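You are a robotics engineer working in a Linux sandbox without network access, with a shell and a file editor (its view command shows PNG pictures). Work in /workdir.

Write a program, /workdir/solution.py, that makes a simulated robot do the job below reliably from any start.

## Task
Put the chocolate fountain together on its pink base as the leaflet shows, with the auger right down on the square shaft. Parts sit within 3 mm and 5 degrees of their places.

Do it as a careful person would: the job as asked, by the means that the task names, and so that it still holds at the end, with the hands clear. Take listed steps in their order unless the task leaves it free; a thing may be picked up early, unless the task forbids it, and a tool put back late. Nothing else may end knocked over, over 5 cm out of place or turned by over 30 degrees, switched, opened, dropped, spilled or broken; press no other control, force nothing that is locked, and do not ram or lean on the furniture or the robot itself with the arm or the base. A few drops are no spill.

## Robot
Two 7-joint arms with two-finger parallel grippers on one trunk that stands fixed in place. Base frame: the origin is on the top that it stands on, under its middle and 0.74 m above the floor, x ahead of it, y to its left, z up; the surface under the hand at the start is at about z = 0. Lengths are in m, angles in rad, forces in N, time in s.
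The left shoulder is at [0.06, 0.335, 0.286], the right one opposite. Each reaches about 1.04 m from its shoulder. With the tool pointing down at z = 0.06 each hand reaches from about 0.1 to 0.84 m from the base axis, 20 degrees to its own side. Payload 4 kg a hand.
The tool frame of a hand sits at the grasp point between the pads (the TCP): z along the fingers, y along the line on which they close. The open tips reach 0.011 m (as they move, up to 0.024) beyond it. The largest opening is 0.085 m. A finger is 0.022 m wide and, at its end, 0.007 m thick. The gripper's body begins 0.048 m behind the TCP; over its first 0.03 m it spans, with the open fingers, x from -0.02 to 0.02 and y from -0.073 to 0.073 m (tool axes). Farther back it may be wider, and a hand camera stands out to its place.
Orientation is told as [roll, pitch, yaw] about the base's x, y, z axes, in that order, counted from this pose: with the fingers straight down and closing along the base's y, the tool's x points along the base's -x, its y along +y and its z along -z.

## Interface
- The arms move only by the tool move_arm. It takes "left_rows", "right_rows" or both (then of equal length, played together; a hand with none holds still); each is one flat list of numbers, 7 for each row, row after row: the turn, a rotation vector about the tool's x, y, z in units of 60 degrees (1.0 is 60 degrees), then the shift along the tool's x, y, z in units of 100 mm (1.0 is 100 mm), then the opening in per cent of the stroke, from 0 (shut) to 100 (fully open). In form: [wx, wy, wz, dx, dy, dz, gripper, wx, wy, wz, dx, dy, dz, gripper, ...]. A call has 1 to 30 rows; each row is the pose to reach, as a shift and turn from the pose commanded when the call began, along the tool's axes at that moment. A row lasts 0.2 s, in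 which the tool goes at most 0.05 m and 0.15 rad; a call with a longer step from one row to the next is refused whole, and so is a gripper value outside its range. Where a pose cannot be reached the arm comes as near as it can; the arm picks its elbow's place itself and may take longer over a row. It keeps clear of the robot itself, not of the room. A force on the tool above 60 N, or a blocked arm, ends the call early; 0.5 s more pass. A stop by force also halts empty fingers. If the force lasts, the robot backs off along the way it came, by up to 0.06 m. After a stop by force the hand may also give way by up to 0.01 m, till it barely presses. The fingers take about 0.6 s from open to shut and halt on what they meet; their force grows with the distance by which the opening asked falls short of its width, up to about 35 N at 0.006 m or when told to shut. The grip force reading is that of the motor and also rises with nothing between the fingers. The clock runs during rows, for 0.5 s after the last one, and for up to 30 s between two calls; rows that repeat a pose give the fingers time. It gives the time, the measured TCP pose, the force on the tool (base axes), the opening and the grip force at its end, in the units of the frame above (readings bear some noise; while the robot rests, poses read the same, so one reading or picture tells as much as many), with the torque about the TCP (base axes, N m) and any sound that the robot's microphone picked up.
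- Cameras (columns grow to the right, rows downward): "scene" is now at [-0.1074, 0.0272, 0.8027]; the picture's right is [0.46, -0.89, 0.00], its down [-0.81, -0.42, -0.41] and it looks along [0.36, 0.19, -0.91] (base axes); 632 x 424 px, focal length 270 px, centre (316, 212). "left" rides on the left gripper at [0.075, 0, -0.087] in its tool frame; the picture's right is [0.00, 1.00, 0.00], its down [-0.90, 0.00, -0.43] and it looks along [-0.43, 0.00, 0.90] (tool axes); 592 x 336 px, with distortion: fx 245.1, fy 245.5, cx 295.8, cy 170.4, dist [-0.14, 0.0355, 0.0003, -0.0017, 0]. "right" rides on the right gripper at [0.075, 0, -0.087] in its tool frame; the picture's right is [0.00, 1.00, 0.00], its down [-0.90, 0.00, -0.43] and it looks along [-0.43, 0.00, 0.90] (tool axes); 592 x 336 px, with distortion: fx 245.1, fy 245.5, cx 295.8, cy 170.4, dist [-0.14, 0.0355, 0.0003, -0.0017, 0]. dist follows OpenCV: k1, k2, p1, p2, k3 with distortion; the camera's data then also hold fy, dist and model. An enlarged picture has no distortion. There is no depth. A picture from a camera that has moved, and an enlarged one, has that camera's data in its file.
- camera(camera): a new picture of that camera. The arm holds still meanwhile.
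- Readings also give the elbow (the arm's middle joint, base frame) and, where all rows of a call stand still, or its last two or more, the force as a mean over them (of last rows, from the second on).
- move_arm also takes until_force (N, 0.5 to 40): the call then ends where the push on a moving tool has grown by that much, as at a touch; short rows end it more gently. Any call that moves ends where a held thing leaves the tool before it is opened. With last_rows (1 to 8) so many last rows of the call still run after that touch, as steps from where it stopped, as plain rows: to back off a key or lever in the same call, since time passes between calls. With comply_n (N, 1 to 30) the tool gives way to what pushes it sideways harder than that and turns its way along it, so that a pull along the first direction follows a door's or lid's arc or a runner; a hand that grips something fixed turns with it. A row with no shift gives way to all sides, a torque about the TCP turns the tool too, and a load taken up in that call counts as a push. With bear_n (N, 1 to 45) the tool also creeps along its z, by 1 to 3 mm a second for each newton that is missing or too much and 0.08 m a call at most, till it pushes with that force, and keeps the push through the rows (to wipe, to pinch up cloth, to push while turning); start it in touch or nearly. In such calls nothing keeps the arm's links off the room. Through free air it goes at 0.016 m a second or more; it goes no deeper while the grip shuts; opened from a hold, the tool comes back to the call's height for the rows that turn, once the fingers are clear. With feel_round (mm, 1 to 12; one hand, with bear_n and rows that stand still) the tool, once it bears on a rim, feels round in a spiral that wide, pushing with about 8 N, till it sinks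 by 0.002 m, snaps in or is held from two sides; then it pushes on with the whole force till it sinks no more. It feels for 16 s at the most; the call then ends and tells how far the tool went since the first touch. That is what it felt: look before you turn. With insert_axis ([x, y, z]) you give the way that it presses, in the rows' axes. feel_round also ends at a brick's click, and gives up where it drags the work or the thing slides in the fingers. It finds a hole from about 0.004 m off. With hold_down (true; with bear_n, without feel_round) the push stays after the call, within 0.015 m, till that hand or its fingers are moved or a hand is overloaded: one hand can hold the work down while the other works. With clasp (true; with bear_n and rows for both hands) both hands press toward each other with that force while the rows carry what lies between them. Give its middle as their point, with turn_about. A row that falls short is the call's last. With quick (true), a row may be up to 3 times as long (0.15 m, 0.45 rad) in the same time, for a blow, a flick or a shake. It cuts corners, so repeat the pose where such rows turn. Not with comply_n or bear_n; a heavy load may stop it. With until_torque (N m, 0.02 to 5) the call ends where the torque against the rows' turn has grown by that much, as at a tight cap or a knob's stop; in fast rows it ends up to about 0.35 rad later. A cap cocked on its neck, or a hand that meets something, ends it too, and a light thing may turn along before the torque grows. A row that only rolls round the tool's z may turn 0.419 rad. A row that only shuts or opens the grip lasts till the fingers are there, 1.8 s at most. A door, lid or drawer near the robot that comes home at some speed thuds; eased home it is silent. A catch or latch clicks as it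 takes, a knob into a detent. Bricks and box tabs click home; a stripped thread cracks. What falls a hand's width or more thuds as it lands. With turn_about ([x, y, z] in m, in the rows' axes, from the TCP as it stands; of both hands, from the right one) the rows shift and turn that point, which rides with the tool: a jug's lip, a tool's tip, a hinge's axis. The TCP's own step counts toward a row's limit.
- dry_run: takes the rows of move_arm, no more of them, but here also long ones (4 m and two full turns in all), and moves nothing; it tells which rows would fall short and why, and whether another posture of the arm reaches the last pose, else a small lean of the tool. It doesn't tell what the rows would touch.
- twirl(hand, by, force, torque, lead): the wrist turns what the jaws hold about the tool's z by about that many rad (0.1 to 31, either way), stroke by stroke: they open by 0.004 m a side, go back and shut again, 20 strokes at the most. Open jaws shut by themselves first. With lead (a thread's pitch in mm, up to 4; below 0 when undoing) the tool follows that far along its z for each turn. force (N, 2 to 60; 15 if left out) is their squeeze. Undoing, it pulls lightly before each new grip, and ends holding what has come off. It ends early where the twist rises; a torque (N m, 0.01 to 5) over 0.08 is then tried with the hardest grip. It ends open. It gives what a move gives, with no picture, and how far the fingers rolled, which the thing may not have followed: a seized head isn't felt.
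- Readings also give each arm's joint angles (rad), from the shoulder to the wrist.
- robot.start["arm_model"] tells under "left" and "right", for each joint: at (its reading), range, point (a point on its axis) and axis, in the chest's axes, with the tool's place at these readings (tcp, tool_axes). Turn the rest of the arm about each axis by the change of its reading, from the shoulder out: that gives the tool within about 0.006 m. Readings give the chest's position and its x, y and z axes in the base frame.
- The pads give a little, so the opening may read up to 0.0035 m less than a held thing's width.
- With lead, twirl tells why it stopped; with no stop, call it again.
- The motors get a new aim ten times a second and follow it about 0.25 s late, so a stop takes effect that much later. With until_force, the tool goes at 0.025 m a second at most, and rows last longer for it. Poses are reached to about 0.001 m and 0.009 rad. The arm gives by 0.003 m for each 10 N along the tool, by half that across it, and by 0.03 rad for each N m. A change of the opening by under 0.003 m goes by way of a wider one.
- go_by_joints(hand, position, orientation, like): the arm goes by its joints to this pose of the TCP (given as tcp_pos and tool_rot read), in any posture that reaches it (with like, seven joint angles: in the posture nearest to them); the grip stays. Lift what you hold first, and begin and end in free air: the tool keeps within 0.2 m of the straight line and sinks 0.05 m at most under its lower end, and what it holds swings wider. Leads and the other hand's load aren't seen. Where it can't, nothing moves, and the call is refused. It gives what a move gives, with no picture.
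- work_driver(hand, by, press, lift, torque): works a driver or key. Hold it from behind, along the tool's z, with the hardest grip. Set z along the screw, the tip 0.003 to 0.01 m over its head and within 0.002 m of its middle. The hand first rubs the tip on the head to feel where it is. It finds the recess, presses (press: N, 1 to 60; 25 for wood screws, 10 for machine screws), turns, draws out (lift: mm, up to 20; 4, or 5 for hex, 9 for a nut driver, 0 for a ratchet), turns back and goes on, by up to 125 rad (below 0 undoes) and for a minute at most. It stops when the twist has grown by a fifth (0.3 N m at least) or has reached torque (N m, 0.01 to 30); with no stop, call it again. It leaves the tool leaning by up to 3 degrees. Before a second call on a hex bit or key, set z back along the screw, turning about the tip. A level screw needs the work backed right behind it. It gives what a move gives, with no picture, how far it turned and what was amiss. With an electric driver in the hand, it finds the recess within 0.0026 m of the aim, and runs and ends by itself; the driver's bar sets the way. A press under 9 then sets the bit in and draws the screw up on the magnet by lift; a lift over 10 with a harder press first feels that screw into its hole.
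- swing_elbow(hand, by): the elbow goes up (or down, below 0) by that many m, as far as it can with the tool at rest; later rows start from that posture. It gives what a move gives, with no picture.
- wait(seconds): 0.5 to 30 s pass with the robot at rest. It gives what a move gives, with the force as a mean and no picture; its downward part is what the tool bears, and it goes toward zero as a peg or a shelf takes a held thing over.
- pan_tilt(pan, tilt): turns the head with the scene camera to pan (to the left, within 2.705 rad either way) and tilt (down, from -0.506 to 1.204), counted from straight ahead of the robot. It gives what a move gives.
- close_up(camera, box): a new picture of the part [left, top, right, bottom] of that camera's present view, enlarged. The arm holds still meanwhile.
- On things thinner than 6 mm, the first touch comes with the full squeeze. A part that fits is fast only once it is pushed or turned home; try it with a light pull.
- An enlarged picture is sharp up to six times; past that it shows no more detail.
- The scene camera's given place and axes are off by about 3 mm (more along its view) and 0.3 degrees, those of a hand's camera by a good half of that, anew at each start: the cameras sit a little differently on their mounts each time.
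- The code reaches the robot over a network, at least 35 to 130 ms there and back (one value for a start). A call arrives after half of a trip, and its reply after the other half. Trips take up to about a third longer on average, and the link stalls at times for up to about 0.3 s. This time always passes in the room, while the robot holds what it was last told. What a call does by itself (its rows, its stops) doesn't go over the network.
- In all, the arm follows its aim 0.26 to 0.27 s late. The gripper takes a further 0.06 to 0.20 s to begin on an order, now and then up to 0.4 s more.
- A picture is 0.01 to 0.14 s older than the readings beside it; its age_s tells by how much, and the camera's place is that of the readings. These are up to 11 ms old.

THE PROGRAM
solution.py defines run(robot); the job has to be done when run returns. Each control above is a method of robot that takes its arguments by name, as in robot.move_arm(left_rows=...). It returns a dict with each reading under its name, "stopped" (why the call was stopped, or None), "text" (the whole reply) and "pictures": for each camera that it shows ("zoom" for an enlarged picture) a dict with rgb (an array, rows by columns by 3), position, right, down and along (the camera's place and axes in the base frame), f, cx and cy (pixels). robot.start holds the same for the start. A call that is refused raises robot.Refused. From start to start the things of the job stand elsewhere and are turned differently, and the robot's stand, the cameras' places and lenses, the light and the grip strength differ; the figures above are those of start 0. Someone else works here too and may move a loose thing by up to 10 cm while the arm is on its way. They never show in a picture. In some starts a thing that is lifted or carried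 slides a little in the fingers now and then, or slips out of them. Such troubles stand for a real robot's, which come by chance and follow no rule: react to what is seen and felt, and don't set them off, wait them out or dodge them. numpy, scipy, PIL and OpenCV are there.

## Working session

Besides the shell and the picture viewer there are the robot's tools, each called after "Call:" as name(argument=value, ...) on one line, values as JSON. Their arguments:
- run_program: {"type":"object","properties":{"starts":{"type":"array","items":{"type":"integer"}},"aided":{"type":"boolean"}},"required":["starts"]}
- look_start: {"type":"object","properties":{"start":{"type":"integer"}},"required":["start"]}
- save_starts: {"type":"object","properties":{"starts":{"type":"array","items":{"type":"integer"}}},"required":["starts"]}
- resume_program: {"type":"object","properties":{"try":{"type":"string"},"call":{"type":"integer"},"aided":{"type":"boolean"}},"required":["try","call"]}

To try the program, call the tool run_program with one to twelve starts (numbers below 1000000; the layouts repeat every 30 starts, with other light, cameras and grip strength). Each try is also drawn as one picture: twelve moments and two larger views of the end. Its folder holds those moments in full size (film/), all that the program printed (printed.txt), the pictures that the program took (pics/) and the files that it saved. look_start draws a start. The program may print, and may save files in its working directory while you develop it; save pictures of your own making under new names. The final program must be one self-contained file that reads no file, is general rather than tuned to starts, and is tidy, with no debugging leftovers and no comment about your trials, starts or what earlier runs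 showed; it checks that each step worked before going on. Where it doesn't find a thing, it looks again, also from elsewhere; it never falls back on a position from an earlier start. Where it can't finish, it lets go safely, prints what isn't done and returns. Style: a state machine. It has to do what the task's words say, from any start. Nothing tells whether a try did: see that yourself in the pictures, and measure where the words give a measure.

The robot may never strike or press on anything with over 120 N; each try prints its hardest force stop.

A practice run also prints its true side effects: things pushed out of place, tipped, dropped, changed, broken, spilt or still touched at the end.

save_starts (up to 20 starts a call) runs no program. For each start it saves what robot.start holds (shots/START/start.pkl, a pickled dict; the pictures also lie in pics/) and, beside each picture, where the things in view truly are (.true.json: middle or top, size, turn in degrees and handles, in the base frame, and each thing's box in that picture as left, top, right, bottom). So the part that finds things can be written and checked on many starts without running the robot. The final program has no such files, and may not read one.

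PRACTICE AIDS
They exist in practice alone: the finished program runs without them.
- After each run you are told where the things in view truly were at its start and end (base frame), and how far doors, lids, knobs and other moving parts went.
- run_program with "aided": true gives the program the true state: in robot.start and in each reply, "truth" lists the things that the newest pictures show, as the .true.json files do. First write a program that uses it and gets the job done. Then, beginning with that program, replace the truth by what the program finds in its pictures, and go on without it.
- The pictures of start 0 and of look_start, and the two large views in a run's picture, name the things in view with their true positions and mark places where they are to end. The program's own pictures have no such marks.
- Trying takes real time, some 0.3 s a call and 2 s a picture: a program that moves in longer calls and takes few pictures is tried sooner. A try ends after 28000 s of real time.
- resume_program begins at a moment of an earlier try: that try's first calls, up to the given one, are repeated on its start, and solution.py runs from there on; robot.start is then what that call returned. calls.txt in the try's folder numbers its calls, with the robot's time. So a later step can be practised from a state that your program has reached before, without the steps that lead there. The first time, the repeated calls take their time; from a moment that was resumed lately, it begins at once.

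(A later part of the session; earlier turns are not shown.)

```bash
cd /workdir; cat src/f_plan.py
```

```text
# ---------------------------------------------------------------- planning

HOVER = 0.09
OVER = 0.014
LANDING = 0.05
TWIST = 100 * DEG
REST = np.array([0, -0.3, 0, 0.85, 0, 0.95, 0])
LIFTS = (0.035, 0.06, 0.1, 0.15, 0.2, 0.3)
RISE = (0, 0.1, 0.3, 0.6)
WAY = 23


def righting(pose):
    return unit(np.cross(pose[:3, 2], UP)) * lean_of(pose)


def stood_up(pose):
    return frame(pose[:3, 3], turn(righting(pose)) @ pose[:3, :3])


@dataclass
class Errand:
    """A part is to go from its start to its seat on the stack, or else aside, to stand on the table."""
    step: Step
    start: np.ndarray
    seat: np.ndarray
    stack: tuple
    aside: bool


@dataclass
class Plan:
    """Which hand runs an errand, how it grasps the part, and its posture where it hovers before that."""
    hand: str
    errand: Errand
    cost: float = np.inf
    grasp: np.ndarray = None
    joints: np.ndarray = None
    lift: np.ndarray = None


class Planner:
    """Chooses postures and paths by trying many at random."""

    def __init__(self, rig, room):
        self.rig, self.room = rig, room
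        self.random = np.random.default_rng(1)

    def postures(self, hand, tools):
        """A posture for each tool pose, from a random start, and whether it reaches the pose with room to spare."""
        arm = self.rig.arms[hand]
        seeds = self.random.normal((0, 0.5, 0, 1.6, 0, 0.9, 0), (0.5, 0.3, 0.6, 0.3, 0.9, 0.9, 1.4), (len(tools), 7))
        way = tools[:, :3, 3] - arm.foot
        seeds[:, 0] += np.arctan2(way[:, 1], way[:, 0]) * arm.axes[0, 2]
        joints, left = arm.solve(np.clip(seeds, arm.low + 0.3, arm.high - 0.3), tools, 22)
        return joints, (left < 0.002) & (arm.freedom(joints) > 0.1)

    def from_robot(self, hand, points, rested):
        """From both arms' columns and from the other arm, as it stands or at rest."""
        tool, joints, _ = self.rig.arms[other(hand)].forward(REST if rested else self.rig.joints(other(hand)))
        corners = [joints[1], joints[3], joints[5], tool[:3, 3]]
        limbs = list(zip(corners, corners[1:], (0.065, 0.065, 0.1)))
        limbs += [(arm.foot, arm.foot + 0.3 * UP, 0.06) for arm in self.rig.arms.values()]
        return np.min([from_line(points, start, end) - radius for start, end, radius in limbs], 0)

    def clearance(self, hand, joints, opening, near=(), gone=(), rested=False):
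        """The arm's least gap from room and robot, and that from the table and from the parts it works on."""
        centres, radii = self.rig.arms[hand].balls(joints, opening)
        gaps = self.room.distance(centres, near + gone)
        upper = len(radii) - LINK_BALLS // 2
        gaps[..., :upper] = np.minimum(gaps[..., :upper], self.from_robot(hand, centres[..., :upper, :], rested))
        palm = slice(PAD_BALLS, -LINK_BALLS - 2)
        folded = np.linalg.norm(centres[..., palm, None, :] - centres[..., None, upper:, :], axis=-1).min(-1)
        gaps[..., palm] = np.minimum(gaps[..., palm], folded - radii[-1])
        close = np.minimum(centres[..., 2] - self.room.floor(), self.room.from_parts(centres, near)) - radii
        return (gaps - radii).min(-1), close[..., PAD_BALLS if near else 0:upper].min(-1)

    def gap(self, hand, joints, load=(), grasp=None):
        """The least gap of the arm, and of the part that it holds by a grasp, from all else."""
        gap = np.minimum(*self.clearance(hand, joints, self.rig.opening(hand), gone=load))
        for part in load:
            skin = carry(self.rig.arms[hand].forward(joints)[0] @ np.linalg.inv(grasp), part.skin)
            gap = np.minimum(gap, np.min([self.room.distance(skin, load), self.from_robot(hand, skin, False), skin[..., 2]], (0, -1)))
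        return gap

    def route(self, hand, goal, *load):
        """Postures between which the arm can go straight in its joints, from where it is to the goal."""
        arm, ends = self.rig.arms[hand], np.array([self.rig.joints(hand), goal])
        raised = [arm.solve(ends, shifted(arm.forward(ends)[0], rise * UP), 8)[0] for rise in (0.06, 0.15, 0.28)]
        weights = self.random.dirichlet((1, 1, 0.7), 40)
        between = weights @ np.vstack([ends, REST]) + self.random.normal(0, 0.25, (40, 7))
        nodes = np.vstack([ends] + raised + [between])
        nodes = nodes[(np.arange(len(nodes)) < 2) | ((arm.freedom(nodes) > 0.05) & (self.gap(hand, nodes, *load) > 0.01))]
        lengths = np.linalg.norm((nodes[:, None] - nodes) * (1, 1, 0.7, 0.8, 0.4, 0.5, 0.2), axis=-1) + 0.1
        start_gap, goal_gap = self.gap(hand, ends, *load) - 0.003

        @lru_cache(None)
        def gaps(one, two):
            share = np.linspace(0, 1, int(lengths[one, two] / 0.03) + 2)[:, None]
            return self.gap(hand, nodes[one] + share * (nodes[two] - nodes[one]), *load)

        def free(one, two, margin):
            gone = np.linspace(0, lengths[one, two], len(gaps(one, two)))
            needed = np.minimum(start_gap + 0.1 * gone if one == 0 else margin, goal_gap + 0.1 * gone[::-1] if two == 1 else margin)
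            return (gaps(one, two) >= np.minimum(needed, margin)).all()

        for margin in (0.045, 0.025, 0.01):
            costs = lengths.copy()
            for _ in range(70):
                before = shortest_path(costs, indices=0, return_predecessors=True)[1]
                if before[1] < 0:
                    break
                path = [1]
                while path[0] != 0:
                    path.insert(0, before[path[0]])
                blocked = next((leg for leg in zip(path, path[1:]) if not free(*leg, margin)), None)
                if blocked is None:
                    return nodes[path]
                costs[blocked] = 0
        return None

    def views(self, hand, point, ranges, slants=(0, 40), count=400):
        """Free postures whose camera sees a point from these ranges and slants; their cameras' poses and costs."""
        draw = self.random.uniform
        tilt = draw(-10, 50, count) * DEG
        axes = about_z(draw(-np.pi, np.pi, count)) @ turn(np.multiply.outer(tilt, (0, 1, 0))) @ FINGERS_DOWN
        sight = unit(np.stack([draw(-0.4, 0.4, count), draw(-0.35, -0.05, count), np.ones(count)], -1))
        eyes = frame(axes=axes) @ self.rig.lenses[hand]
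        way = (eyes[:, :3, :3] @ sight[..., None])[..., 0]
        eyes[:, :3, 3] = point - way * draw(*ranges, (count, 1))
        slant = np.arccos(-way[:, 2]) / DEG
        eyes = eyes[(slant > slants[0]) & (slant < slants[1])]
        arm, tools = self.rig.arms[hand], eyes @ np.linalg.inv(self.rig.lenses[hand])
        here = self.rig.joints(hand)
        near, left = arm.solve(np.tile(here, (len(tools), 1)), tools, 22)
        joints, fine = self.postures(hand, tools)
        joints, eyes = np.vstack([near, joints]), np.vstack([eyes, eyes])
        fine = np.append((left < 0.002) & (arm.freedom(near) > 0.1), fine)
        joints, eyes = joints[fine], eyes[fine]
        costs = 3 * dread(self.gap(hand, joints) - 0.015, 0.04) + dread(arm.freedom(joints), 0.4)
        costs += 0.3 * np.linalg.norm((joints - here) * (1, 1, 1, 1, 0.7, 0.7, 0.3), axis=1)
        fine = np.isfinite(costs)
        return joints[fine], eyes[fine], costs[fine]

    def flights(self, hand, errand, start, count):
        """Random paths of an upright part: lifted, carried in a bow round the shoulder, and raised to above the stack."""
        foot, share, normal = self.rig.arms[hand].foot, np.linspace(0, 1, WAY), self.random.normal
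        one, two = (complex(*(pose[:3, 3] - foot)[:2]) for pose in (start, errand.seat))
        turns = (np.angle(two) - np.angle(one)) * share
        bows = normal(0, (0.09, 0.04), (count, 2)) * self.random.choice((0.1, 0.6, 1), (count, 1))
        track = (np.interp(share, (0, 1), (abs(one), abs(two))) * np.exp(1j * (np.angle(one) + turns))
                 + 1j * np.exp(1j * np.angle(two - one)) * (bows @ np.sin(np.outer((1, 2), np.pi * share))))
        near = np.clip(1 - (abs(track - two) - errand.step.part.radius - BASIN.radius - 0.015) / 0.08, 0, 1)
        lifts = self.random.choice(LIFTS, (count, 1), p=(0.35, 0.25, 0.15, 0.1, 0.08, 0.07))
        heights = lifts + np.maximum(errand.step.entry * MM + OVER - lifts, 0) * near
        sweeps = turns * self.random.random((count, 1)) + normal(0, 0.9, (count, 1)) * share
        way = frame(foot + polar(abs(track), np.angle(track), heights), about_z(sweeps) @ start[:3, :3])
        return np.concatenate([shifted(start, (heights[:, :1] * RISE)[..., None] * UP), way], 1)

    def exposure(self, part, flights):
        """The cost of carrying a part high, far, or over other things."""
        places = flights[:, -WAY:, :3, 3]
        gaps = self.room.distance(places * (1, 1, 0) + 0.02 * UP, (part,)) - part.radius
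        lengths = np.linalg.norm(np.diff(places[..., :2], axis=1), axis=-1)
        return (lengths * (1 + 8 * np.clip(1 - gaps[:, 1:] / 0.03, 0, 1))).sum(1) + 5 * places[..., 2].mean(1)

    def deliveries(self, hand, errand, joints, grasp, start):
        """Draws a flight for each posture and grasp, and tells what each costs up to the hand's retreat."""
        arm, step, part = self.rig.arms[hand], errand.step, errand.step.part
        flights = self.flights(hand, errand, start, len(joints))
        down = shifted(flights[:, -1:], np.outer(step.seat * MM - flights[:, -1, 2, 3], np.linspace(0.2, 1, 5))[..., None] * UP)
        twists = upright(0, 0, 0, TWIST * np.sin(np.linspace(0, np.pi, 17 * (part is AUGER))))
        tools = np.concatenate([flights, down, down[:, -1:] @ twists], 1) @ grasp[:, None]
        postures, fine = arm.track(joints, np.concatenate([tools, backed(tools[:, -1:], np.array([0.5, 1]) * HOVER)], 1))
        strides = np.diff(postures, axis=1) * (1, 1, 1, 1, 1, 1, 0.4)
        rough = (arm.strain(postures) + 0.12 * np.linalg.norm(strides, axis=-1).sum(1)
                 + 3 * np.maximum(abs(strides).max((1, 2)) - 0.3, 0) + self.exposure(part, flights))
        costs = np.full(len(joints), np.inf)
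        best = np.array([index for index in np.argsort(rough) if fine[index] and np.isfinite(rough[index])])
        for batch in (best[first:first + 40] for first in range(0, len(best), 40)):
            if costs.min() < rough[batch[0]] + 0.3:
                break
            far, close = self.clearance(hand, postures[batch], step.width * MM + 0.008, errand.stack, (part,), True)
            skin = carry(flights[batch, -WAY:], part.skin)
            load = np.minimum(self.room.distance(skin, errand.stack + (part,)), self.from_robot(hand, skin, True))
            costs[batch] = (rough[batch] + 4 * dread(far.min(1) - 0.003, 0.03) + dread(close.min(1), 0.008)
                            + 4 * dread(load.min((1, 2)) - 0.008, 0.03)
                            + dread(self.room.from_parts(skin, errand.stack).min((1, 2)) - 0.006, 0.006))
        return flights, costs

    def landings(self, hand, errand, grasp):
        """Draws a way of standing the part on the table for each grasp. Gives the postures above that, and the costs."""
        arm, step, part, count = self.rig.arms[hand], errand.step, errand.step.part, len(grasp)
        places = grid((0.15, self.room.ends[0] + 0.15), (0.55, self.room.ends[1] - 0.15), 0.02)
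        reach = np.min([np.linalg.norm(places - arm.foot, axis=1) for arm in self.rig.arms.values()], 0)
        costs = (4 * dread(self.room.distance(places + 0.02 * UP, (part,)) - part.radius - 0.02, 0.1)
                 + 4 * dread(reach - 0.2, 0.15) + 3 * abs(np.linalg.norm(places[:, :2] - errand.seat[:2, 3], axis=1) - 0.27))
        odds = np.exp(-2 * costs)
        drawn = self.random.choice(len(places), count, p=odds / odds.sum())
        most = 95 if lean_of(errand.start) > 140 * DEG else step.steady
        leans = self.random.uniform(-0.2, 1, count).clip(0) * most
        axes = about_z(self.random.uniform(-np.pi, np.pi, count)) @ turn(unit(np.cross(UP, grasp[:, :3, 2])) * leans[:, None] * DEG)
        tools = frame(places[drawn] - UP * (axes[:, 2] @ part.skin.T).min(1)[:, None], axes) @ grasp
        joints, fine = self.postures(hand, shifted(tools, LANDING * UP))
        postures, tracked = arm.track(joints, backed(tools[:, None], np.linspace(0, HOVER, 3)))
        far, close = self.clearance(hand, np.concatenate([joints[:, None], postures], 1), step.spread, (), (part,), True)
        return joints, np.where(fine & tracked, costs[drawn] + leans / 40 + 3 * (leans > step.steady) + arm.strain(postures)
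                                + 4 * dread(far.min(1) - 0.005, 0.03) + dread(close.min(1) + 0.002, 0.012), np.inf)

    def lifts(self, hand, errand, joints, grasp):
        """Draws a way of lifting the part out from where it lies for each posture and grasp, and tells what each costs."""
        arm, step, part, start = self.rig.arms[hand], errand.step, errand.step.part, errand.start
        skin = carry(start, part.skin)
        threaded = np.linalg.norm(part.middle(start)[:2] - errand.seat[:2, 3]) < part.radius
        lifts = self.random.normal(0, 0.06, (len(joints), 3)) * self.random.choice((0, 1), (len(joints), 1))
        lifts[:, 2] = max(0.1, threaded * (step.entry * MM + 0.03 - skin[:, 2].min()))
        ways = lifts[:, None] * np.array([0.05, 0.12, 0.25, 0.4, 0.6, 0.8, 1])[:, None]
        postures, fine = arm.track(joints, shifted((start @ grasp)[:, None], ways))
        far, close = self.clearance(hand, postures, step.width * MM, errand.stack, (part,), True)
        load = self.room.distance(skin + ways[:, :, None], (part,)).min(-1)
        return lifts, np.where(fine, dread(np.minimum(far, close).min(1), 0.01) + arm.strain(postures)
                               + np.clip(1 - load / 0.004, 0, 1).sum(1) + 3 * np.hypot(*lifts.T[:2]), np.inf)

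    def holds(self, errand, count):
        """Random grasps of the part where the hand has room, and what speaks against each."""
        step, part, draw = errand.step, errand.step.part, self.random.uniform
        least, best, most = np.array(step.tilts) * DEG
        tilts = np.where(draw(size=count) < 0.3, best, draw(least, most, count))
        yaws = draw(-np.pi, np.pi, count)
        grasp, costs = grasps(step, yaws - wrap(yaws, part.period) if part is BASIN else yaws, tilts), 1.2 * abs(tilts - best)
        if lean_of(errand.start) > 40 * DEG:
            up, count = errand.start[2, :3], 5 * count
            yaws = np.arctan2(up[1], up[0]) + self.random.normal(0, 0.25 / max(np.hypot(*up[:2]), 0.1), count)
            tilts, bites, flips = lean_of(errand.start) + draw(-1.3, 1.3, count), draw(0.003, 0.014, count), draw(size=count) < 0.5
            grasp = pinches(step, yaws, tilts, bites) @ upright(0, 0, 0, np.pi * flips)
            flush = part.distance(carry(grasp, hand_balls(step.width * MM)[:PAD_BALLS, :3])).min(1) > 2.5 * MM
            grasp, costs = grasp[flush], 1.4 - 100 * bites[flush]
        balls = np.vstack([hand_balls(step.spread), hand_balls(step.width * MM)[:PAD_BALLS]])
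        centres = carry(errand.start @ grasp, balls[:, :3])
        gaps = (np.minimum(self.room.distance(centres, (part,)), centres[..., 2] + MM) - balls[:, 3]).min(1)
        free = np.flatnonzero(gaps > MM)[:700]
        return grasp[free], costs[free] + dread(gaps[free], 0.005)

    def fetch(self, hand, errand, count):
        """The best way that this hand has of grasping the part such that it can also deliver it."""
        arm, step, plan = self.rig.arms[hand], errand.step, Plan(hand, errand)
        grasp, costs = self.holds(errand, count)
        joints, fine = self.postures(hand, errand.start @ grasp)
        if not fine.any():
            return plan
        grasp, costs = grasp[fine], costs[fine]
        postures, fine = arm.track(joints[fine], backed((errand.start @ grasp)[:, None], np.linspace(0, HOVER, 4)))
        far, close = self.clearance(hand, postures, step.spread, (step.part,) + errand.stack * errand.aside, (), True)
        costs += np.where(fine, 4 * dread(far.min(1) - 0.002, 0.03) + dread(close.min(1), 0.008) + arm.strain(postures), np.inf)
        if not np.isfinite(costs).any():
            return plan
        odds = np.exp(costs.min() - costs)
        drawn = self.random.choice(len(costs), count, p=odds / odds.sum())
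        grasp, postures, costs, lifts = grasp[drawn], postures[drawn], costs[drawn], np.zeros((count, 3))
        if errand.aside:
            lifts, effort = self.lifts(hand, errand, postures[:, 0], grasp)
            costs += effort + self.landings(hand, errand, np.repeat(grasp, 4, 0))[1].reshape(-1, 4).min(1)
        else:
            costs += self.deliveries(hand, errand, postures[:, 0], grasp, errand.start)[1]
        best = costs.argmin()
        return Plan(hand, errand, costs[best], grasp[best], postures[best, -1], lifts[best])

    def delivery(self, hand, errand, grasp):
        """The best flight for the part that the hand has just taken, or None."""
        for count in (500, 1500):
            flights, costs = self.deliveries(hand, errand, np.tile(self.rig.joints(hand), (count, 1)), np.tile(grasp, (count, 1, 1)),
                                             self.rig.tool(hand) @ np.linalg.inv(grasp))
            if np.isfinite(costs.min()):
                return flights[costs.argmin()]
        return None

    def landing(self, hand, errand, grasp):
        """The best postures from which to set down the part that the hand holds."""
        joints, costs = self.landings(hand, errand, np.tile(grasp, (2500, 1, 1)))
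        costs += 0.15 * np.linalg.norm(joints - self.rig.joints(hand), axis=1)
        return joints[np.argsort(costs)[:min(4, np.isfinite(costs).sum())]]
```

```bash
cd /workdir; cat src/g_find.py src/h_eyes.py
```

```text
# ---------------------------------------------------------------- finding things

RANDOM = np.random.default_rng(1)
PINK = -0.34


def grid(low, high, step):
    """Points on the table top between two corners."""
    x, y = np.meshgrid(*(np.arange(start, end + 1e-9, step) for start, end in zip(low, high)))
    return np.stack([x.ravel(), y.ravel(), np.zeros(x.size)], -1)


def find_table(picture):
    """The table's two ends and its far edge."""
    places = grid((0.0, -1.0), (0.9, 1.0), 0.01)
    green = places[(picture.table_at(places) > 0.5) & picture.shows(places)]
    if len(green) < 1500:
        return None
    ys, along = np.unique(green[:, 1].round(2), return_counts=True)
    xs, across = np.unique(green[:, 0].round(2), return_counts=True)
    return (ys[along > 12].min(), ys[along > 12].max()), xs[across > 20].max()


def find_leaflet(picture, room):
    """The pose of the leaflet's stand, from the outline of its board and of its floor plate."""
    front, top, back = room.LEAFLET[:3] * (0, 1, 1)
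    side, share = np.array([0.21, 0, 0]), np.linspace(0.06, 0.94, 7)[:, None]
    points, ways, outward = [], [], []
    for end in (top, back):
        rise = unit(end - front)
        for start, stop, out in ((front - side, front + side, -rise), (end - side, end + side, rise),
                                 (front - side, end - side, -unit(side)), (front + side, end + side, unit(side))):
            points += list(start + share * (stop - start))
            ways += [unit(stop - start)] * len(share)
            outward += [out] * len(share)
    points, ways, outward = map(np.array, (points, ways, outward))

    def ranked(poses, width):
        contrast = picture.table_at(carry(poses, points + width * outward)) - picture.table_at(carry(poses, points - width * outward))
        edges = Edges(picture, 1, 0.5 + width / 0.008).agreement(*picture.trace(poses, points, ways))
        scores = (contrast + edges).mean(-1)
        return poses[np.argsort(-scores)], scores.max()

    places = grid((0.05, room.ends[0] + 0.1), (room.far, room.ends[1] - 0.1), 0.015)
    places = places[picture.table_at(places) < 0.5]
    poses = upright(places[:, :1], places[:, 1:2], 0, np.arange(0, 360, 5) * DEG).reshape(-1, 4, 4)
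    poses = poses[picture.table_at(carry(poses, grid((-0.18, -0.07), (0.18, 0.07), 0.07))).mean(-1) < 0.15]
    if not len(poses):
        return None
    ticks = np.linspace(-1, 1, 7)
    nudges = upright(*(v.ravel() for v in np.meshgrid(ticks * 0.01, ticks * 0.01, 0, ticks * 3 * DEG)))
    poses, score = ranked((ranked(poses, 0.016)[0][:12, None] @ nudges).reshape(-1, 4, 4), 0.006)
    return poses[0] if score > 0.4 else None


@lru_cache(None)
def template(part, slant, spin, distance):
    """A part's edges for an eye on the x side, and points just inside and just outside its outline."""
    points, ways, ribbed = part.edges(polar(distance * np.sin(slant), spin, distance * np.cos(slant) + part.height / 2), 2.5 * MM)
    points, ways = points @ about_z(spin), ways @ about_z(spin)
    outward = polar(1, np.linspace(0, 2 * np.pi, 16, endpoint=False), 0) @ turn((0, slant, 0)).T
    rim = points[(outward @ points.T).argmax(1)]
    rim, outward = np.vstack([rim, (rim + np.roll(rim, 1, 0)) / 2]), np.vstack([outward, outward])
    kept = [np.flatnonzero(~ribbed)] + [np.flatnonzero(ribbed)] * (part in SLIM)
    kept = np.concatenate([some[np.linspace(0, len(some) - 1, min(len(some), 90 // len(kept))).astype(int)] for some in kept])
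    inner = polar(0.004, np.arange(12) * 2.4, np.linspace(0.1, 0.8, 12) * part.height) if part in SLIM else rim - 0.005 * outward
    return points[kept], ways[kept], inner, rim + 0.005 * outward


def spot(picture, part, poses, grain=1.5 * MM):
    """How well the part would explain the picture in each of some poses."""
    middles, scores = part.middle(poses), np.zeros(len(poses))
    if not len(poses):
        return scores
    edges = Edges(picture, picture.grain(middles.mean(0)) / grain, 0.8)
    brightness = picture.tones.mean(-1)
    sights = ((picture.eye - middles)[:, None] @ poses[:, :3, :3])[:, 0]
    distance = 2 ** np.round(np.log2(np.linalg.norm(sights, axis=1).mean()))
    spins = np.arctan2(sights[:, 1], sights[:, 0])
    aspects = 6 * np.rint(np.arccos(unit(sights)[:, 2]) / 0.08) + (np.rint(6 * spins / part.period) % 6 if part in SLIM else 0)
    for aspect in np.unique(aspects):
        points, ways, inner, outer = template(part, aspect // 6 * 0.08, aspect % 6 * part.period / 6, distance)
        alike = np.flatnonzero(aspects == aspect)
        for chosen in np.array_split(alike, len(alike) // 500 + 1):
            facing = poses[chosen] @ upright(0, 0, 0, spins[chosen])
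            within, without = (np.moveaxis(picture.project(carry(facing, v)), -1, 0) for v in (inner, outer))
            agreement = edges.agreement(*picture.trace(facing, points, ways)).mean(1)
            if part is STABILISER:
                agreement += np.clip(lookup(brightness, *without).mean(1) - lookup(brightness, *within).mean(1), 0, 0.6)
            if part is BASE:
                agreement *= np.clip(1 + 5 * (PINK - lookup(picture.hue, *within).mean(1)), 0, 1)
            filled, alone = 1 - lookup(picture.green, *within).mean(1), lookup(picture.green, *without).mean(1)
            scores[chosen] = (agreement + 0.3 * filled) * (0.4 + 0.6 * alone)
    return scores


def peaks(part, poses, scores, count, spacing):
    """The best poses that differ from each other by some spacing, and their scores."""
    best = np.argsort(-scores)[:5000]
    marks, found = np.hstack([part.middle(poses[best]), poses[best, :3, 2] * part.size]), []
    while len(found) < count and len(best):
        found.append(best[0])
        far = np.linalg.norm(marks - marks[0], axis=1) > spacing
        best, marks = best[far], marks[far]
    return poses[found], scores[found]


def leaning(leans):
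    """Axes that lean by these angles, turned at random about the vertical and about themselves."""
    yaws, spins = RANDOM.uniform(0, 2 * np.pi, (2, len(leans)))
    return about_z(yaws) @ turn(np.outer(leans, (0, 1, 0))) @ about_z(spins)


def on_table(picture, part, places, leans):
    """Poses of a part at rest on the table that would cover those places where the picture shows something unknown."""
    middles = places + UP * min(part.radius, part.height / 2)
    middles = middles[picture.shows(middles, 8)]
    core = middles[:, None] + polar(part.radius * np.linspace(0.2, 0.7, 5), np.arange(5) * 2.4, 0)
    middles = middles[lookup(picture.unknown, *np.moveaxis(picture.project(core), -1, 0)).mean(1) > 0.15]
    if not len(middles):
        return np.zeros((0, 4, 4))
    counts = [min(len(middles) * (1 + int(500 * part.height * np.sin(lean * DEG) ** 2)), 60000) for lean in leans]
    axes = leaning(np.repeat(leans, counts) * DEG)
    middles = np.resize(RANDOM.permutation(middles), (len(axes), 3))
    sights = picture.eye - middles
    return part.placed(middles + sights * ((part.stature(axes) - middles[:, 2]) / sights[:, 2])[:, None], axes)


def strewn(part, centre, reach, heights, count=60000):
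    """Random poses of a part that has fallen within reach of a centre, its lowest point between two heights."""
    leans = np.where(RANDOM.random(count) < 0.3, RANDOM.choice(RESTS.get(part, FLAT), count) * DEG, np.arccos(RANDOM.uniform(-1, 1, count)))
    axes = leaning(leans)
    around = polar(reach * RANDOM.random(count) ** 0.7, RANDOM.uniform(0, 2 * np.pi, count), RANDOM.uniform(*heights, count) + part.stature(axes))
    return part.placed(centre * (1, 1, 0) + around, axes)


def scatter(part, poses, count, spread, loose):
    """Each pose and so many others near it: in any way if the part is loose, else only along the table."""
    poses = np.repeat(poses, count, 0)
    shares = RANDOM.random((len(poses), 1)) ** 0.7 * (np.arange(len(poses)) % count > 0)[:, None]
    shifts, swings, spins = shares * RANDOM.normal(0, spread, (3, len(poses), 3))
    axes = turn(swings / part.size * (loose, loose, 1)) @ poses[:, :3, :3] @ about_z(spins[:, 0] * part.period / 0.012)
    return part.placed(part.middle(poses) + shifts * (1, 1, loose), axes)


def home_in(pictures, part, poses, loose):
    """The few poses, near the given ones, that explain some pictures best, and their scores."""
    for grain, kept in ((3, 80), (2.5, 50), (2, 25), (1.2, 10), (1, 6)):
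        poses, scores = peaks(part, poses, np.mean([spot(picture, part, poses, grain * MM) for picture in pictures], 0), kept, 0.012)
        if grain > 1 and len(poses):
            poses = scatter(part, poses, 130, 1.3 * grain * MM, loose)
    return poses, scores


@dataclass
class Lead:
    """A hint that a part lies within reach of a centre, its lowest point between two heights."""
    score: float
    part: Part
    centre: np.ndarray
    reach: float
    heights: tuple


class Eyes:
    """Finds the parts, measures them, and learns how the cameras sit on their mounts."""

    def __init__(self, rig, room):
        self.rig, self.room = rig, room

    def robot_balls(self):
        balls = [arm.balls(self.rig.joints(hand), self.rig.opening(hand)) for hand, arm in self.rig.arms.items()]
        balls += [(foot + np.outer((0.03, 0.1, 0.17, 0.24), UP), np.full(4, 0.058))
                  for foot in [arm.foot for arm in self.rig.arms.values()] + [0 * UP]]
        return map(np.concatenate, zip(*balls))

    def blocker(self, but=()):
        """A test of what the robot and the known things hide from an eye."""
        centres, radii = self.robot_balls()
        return lambda points, eye: self.room.hides(points, eye, but) | behind_balls(points, eye, centres, 0.85 * radii)

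    def in_sight(self, camera, part, pose):
        """The share of a part that nothing hides from a camera."""
        view, points = self.rig.view(camera), carry(pose, part.skin)
        return (view.shows(points) & ~self.blocker((part,))(points, view.eye)).mean()

    def sees(self, view, places):
        """At which places on the table a part would be in full view."""
        points = (places[:, None] + polar(0.025, np.arange(4) * np.pi / 2, 0.015)).reshape(-1, 3)
        return (view.shows(points) & ~self.blocker()(points, view.eye)).reshape(-1, 4).all(1)

    def explain(self, picture, stack=()):
        """Rules out what is known in a picture. On the stack only its own edges are ruled out."""
        room, grain = self.room, max(picture.eye[2], 0.15) / picture.focal[0]
        skins = {part: carry(pose, part.skin) for part, pose in room.poses.items()}
        skins = {part: skin for part, skin in skins.items() if picture.shows(skin, -100).any()}
        heap = picture.cover(*(skins[part] for part in stack if part in skins))
        known = picture.cover(*(skin for part, skin in skins.items() if part not in stack))
        table = grid((room.far - 0.79, room.ends[0] + 0.01), (room.far - 0.01, room.ends[1] - 0.01), 0.01)
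        board = carry(room.leaflet, room.LEAFLET)
        known |= picture.cover(board) if picture.faces(board).all() else 0
        for centre, radius in zip(*self.robot_balls()):
            if picture.faces(centre) and picture.shows(centre, -300):
                cv2.circle(known, picture.project(centre).astype(int).tolist(), int(0.9 * radius / picture.grain(centre)), 1, -1)
        lines = np.zeros_like(known)
        for part in stack:
            points = carry(room.poses[part], part.edges(local(room.poses[part], picture.eye)[0], grain)[0])
            points = points[picture.shows(points) & ~room.hides(points, picture.eye, (part,))]
            lines[tuple(np.rint(picture.project(points)).astype(int).T[::-1])] = 1
        known, heap, lines = (cv2.dilate(mask, np.ones((int(width / grain) | 1,) * 2))
                              for mask, width in ((known, 0.006), (heap, 0.006), (lines, 0.003)))
        picture.novel = np.float32(1 - (known | lines))
        picture.unknown = (1 - picture.green) * (1 - (known | heap)) * picture.cover(table[picture.shows(table, -50)])
        picture.green[(known | heap) > 0] = 0.5
        return picture

    def zoom(self, camera, part, pose, reach):
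        """An enlarged picture of all that lies within reach of a part's pose."""
        points = carry(pose, part.skin)[:, None] + reach * np.vstack([np.eye(3), -np.eye(3)])
        return self.rig.zoom(camera, points.reshape(-1, 3))

    def fitter(self, camera, part, pose, reach):
        return Fitter(self.zoom(camera, part, pose, reach), part, pose, self.blocker((part,)))

    def standing(self, camera, part, pose, reach):
        fit = self.fitter(camera, part, pose, reach).standing(pose, reach)
        return fit if fit.sound() else None

    def lying(self, camera, part, pose):
        fit = tumbled([self.fitter(camera, part, pose, 0.01)], pose, 0.002, 0.02)
        return fit if fit.match > 0.3 else None

    def free_places(self, low, high, step):
        places = grid(np.maximum(low, (self.room.far - 0.8, self.room.ends[0])), np.minimum(high, (self.room.far, self.room.ends[1])), step)
        return places[self.room.distance(places + 0.01 * UP) > 0.005]

    def tiles(self):
        cuts = np.linspace(*self.room.ends, 4)
        return [self.free_places((near, low), (far, high), 0.003) for near, far in ((-1, 0.27), (0.27, 1)) for low, high in zip(cuts, cuts[1:])]

    def scan(self, camera, tiles, parts, least, fallen):
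        """Enters the parts that it finds standing on the places of some tiles. Gives leads to those that may have fallen."""
        guesses, views = [], []
        for places in filter(len, tiles):
            picture = self.rig.zoom(camera, np.vstack([places, places + AUGER.height * UP]))
            views.append((picture, places))
            for part in parts:
                poses = on_table(picture, part, places, (0,))
                poses = poses[~self.blocker()(part.middle(poses), picture.eye)]
                guesses += [(score, part, pose) for pose, score in zip(*peaks(part, poses, spot(picture, part, poses), 3, 0.025))]
        for score, part, pose in sorted(guesses, key=lambda guess: -guess[0]):
            core = carry(pose, UP * np.linspace(0.2, 0.8, 4)[:, None] * part.height)
            if (score < 0.3 or part in self.room.poses or self.room.from_parts(core, self.room.poses).min() < part.radius - 0.01
                    or self.blocker()(core, self.rig.view(camera).eye).all()):
                continue
            fit = self.standing(camera, part, pose, 0.015 if part is STABILISER else 0.006)
            if fit and fit.match > least:
                self.room.enter(part, fit.pose)
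        leads = []
        for picture, places in views if fallen else ():
            self.explain(picture)
            for part in [part for part in parts if part not in self.room.poses]:
                poses, scores = home_in([picture], part, on_table(picture, part, places, RESTS.get(part, FLAT)), False)
                leads += [Lead(score, part, part.middle(pose), 0.04, (0, 0.005)) for pose, score in zip(poses[:1], scores) if score > 0.33]
        return leads

    def rummage(self, lead, views):
        """The best fit of a part where a lead points, in views from several sides."""
        part, pool = lead.part, []
        for picture, _ in views:
            poses = strewn(part, lead.centre, lead.reach, lead.heights)
            poses = scatter(part, peaks(part, poses, spot(picture, part, poses, 3.5 * MM), 100, 0.015)[0], 60, 0.004, True)
            depths = RANDOM.normal(0, 0.003 + 0.1 * np.ptp(lead.heights), (len(poses), 1))
            pool.append(shifted(poses, unit(picture.eye - part.middle(poses)) * depths))
        poses = home_in([picture for picture, _ in views], part, np.concatenate(pool), True)[0]
        fitters = [Fitter(picture, part, poses[0], hidden) for picture, hidden in views]
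        return max((tumbled(fitters, pose, 0.02, 0.3) for pose in poses), key=lambda fit: fit.match * fit.cover ** 0.3)

    def gone(self, parts):
        """Those of some parts that the head camera no longer sees in their places."""
        poses = self.room.poses
        parts = [part for part in parts if self.in_sight("scene", part, poses[part]) > 0.7]
        if not parts:
            return []
        picture = self.rig.zoom("scene", np.vstack([carry(poses[part], 1.3 * part.skin) for part in parts]))
        nearby = grid((-0.008, -0.008), (0.008, 0.008), 0.002)
        doubted = [part for part in parts if spot(picture, part, shifted(poses[part], nearby)).max() < 0.4]
        return [part for part in doubted if self.fitter("scene", part, poses[part], 0.01).standing(poses[part], 0.01).match < 0.25]

    def move(self, stack, start, end):
        """Enters that the stack has gone over the table as one of its parts did."""
        spin = about_z(wrap(yaw_of(end) - yaw_of(start), np.pi / 2))
        change = frame((end[:3, 3] - spin @ start[:3, 3]) * (1, 1, 0), spin)
        self.room.poses.update({part: change @ self.room.poses[part] for part in stack})

    def stack(self, stack):
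        """Where the head camera sees the stack's widest part, at its place or within a hand's length of it."""
        part, poses = stack[:2][-1], self.room.poses
        start = poses[part]
        fit = self.standing("scene", part, start, 0.008)
        if fit and fit.match > 0.5:
            return fit.pose
        tries = shifted(start, grid((-0.13, -0.13), (0.13, 0.13), 0.003))
        for pose, score in zip(*peaks(part, tries, spot(self.zoom("scene", part, start, 0.13), part, tries), 3, 0.025)):
            self.move(stack, start, pose)
            fit = score > 0.3 and self.standing("scene", part, poses[part], 0.006)
            self.move(stack, poses[part], start)
            if fit and fit.match > 0.5 and fit.cover > 0.45:
                return fit.pose
        return None

    def stray_pink(self):
        """The area round the base's place that has its colour, and that nothing known accounts for."""
        pose = self.room.poses[BASE]
        picture = self.explain(self.zoom("scene", BASE, pose, 0.13))
        return (picture.novel * (picture.hue < PINK)).sum() * picture.grain(pose[:3, 3]) ** 2

    def held(self, hand, part, grasp):
        """The part's fit in the fingers, in which it may have slid down a little."""
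        pose = self.rig.tool(hand) @ np.linalg.inv(grasp)
        fitter, slides = self.fitter(hand, part, pose, 0.015), np.array([0] if part is AUGER else [0, 0.005, 0.01])
        fits = [fitter.standing(shifted(pose, -slide * UP), 0.002) for slide in slides]
        best = np.argmax([fit.match for fit in fits] - 10 * slides)
        slid = (fits[best].rise - MM) * pose[:3, 2] - slides[best] * UP
        if fits[best].match > 0.55 and np.linalg.norm(slid) > 0.0025:
            return fitter.standing(shifted(pose, slid), 0.002)
        return fits[0]

    def shift_scene(self, by):
        """Corrects the head camera's place, and with it the places of the things that it has found."""
        self.rig.mounts["scene"][:3] += by @ self.rig.view("scene").given[:3, :3]
        self.room.poses.update({part: shifted(pose, by) for part, pose in self.room.poses.items()})

    def calibrate(self, camera, fits):
        """Finds the mount that makes all fits of one standing part agree. Gives its pose and the worst misfit."""
        start = frame(fits[0].pose[:3, 3] * (1, 1, 0), fits[0].pose[:3, :3])

        def misses(guess):
            for fit in fits:
                fit.picture.set_mount(guess[:6])
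                pose = frame(start[:3, 3] + np.append(guess[6:], 0), fit.pose[:3, :3])
                yield fit.misses(pose) * fit.picture.grain(pose[:3, 3])

        def residuals(guess):
            return np.concatenate([miss / (0.07 * MM * np.sqrt(len(miss))) for miss in misses(guess)]
                                  + [guess[:6] / np.repeat((0.002, 0.003), 3)])

        best = least_squares(residuals, np.zeros(8), x_scale=MM, max_nfev=8).x
        self.rig.mounts[camera] = best[:6]
        return shifted(start, np.append(best[6:], 0)), max(np.sqrt((miss ** 2).mean()) for miss in misses(best))
```

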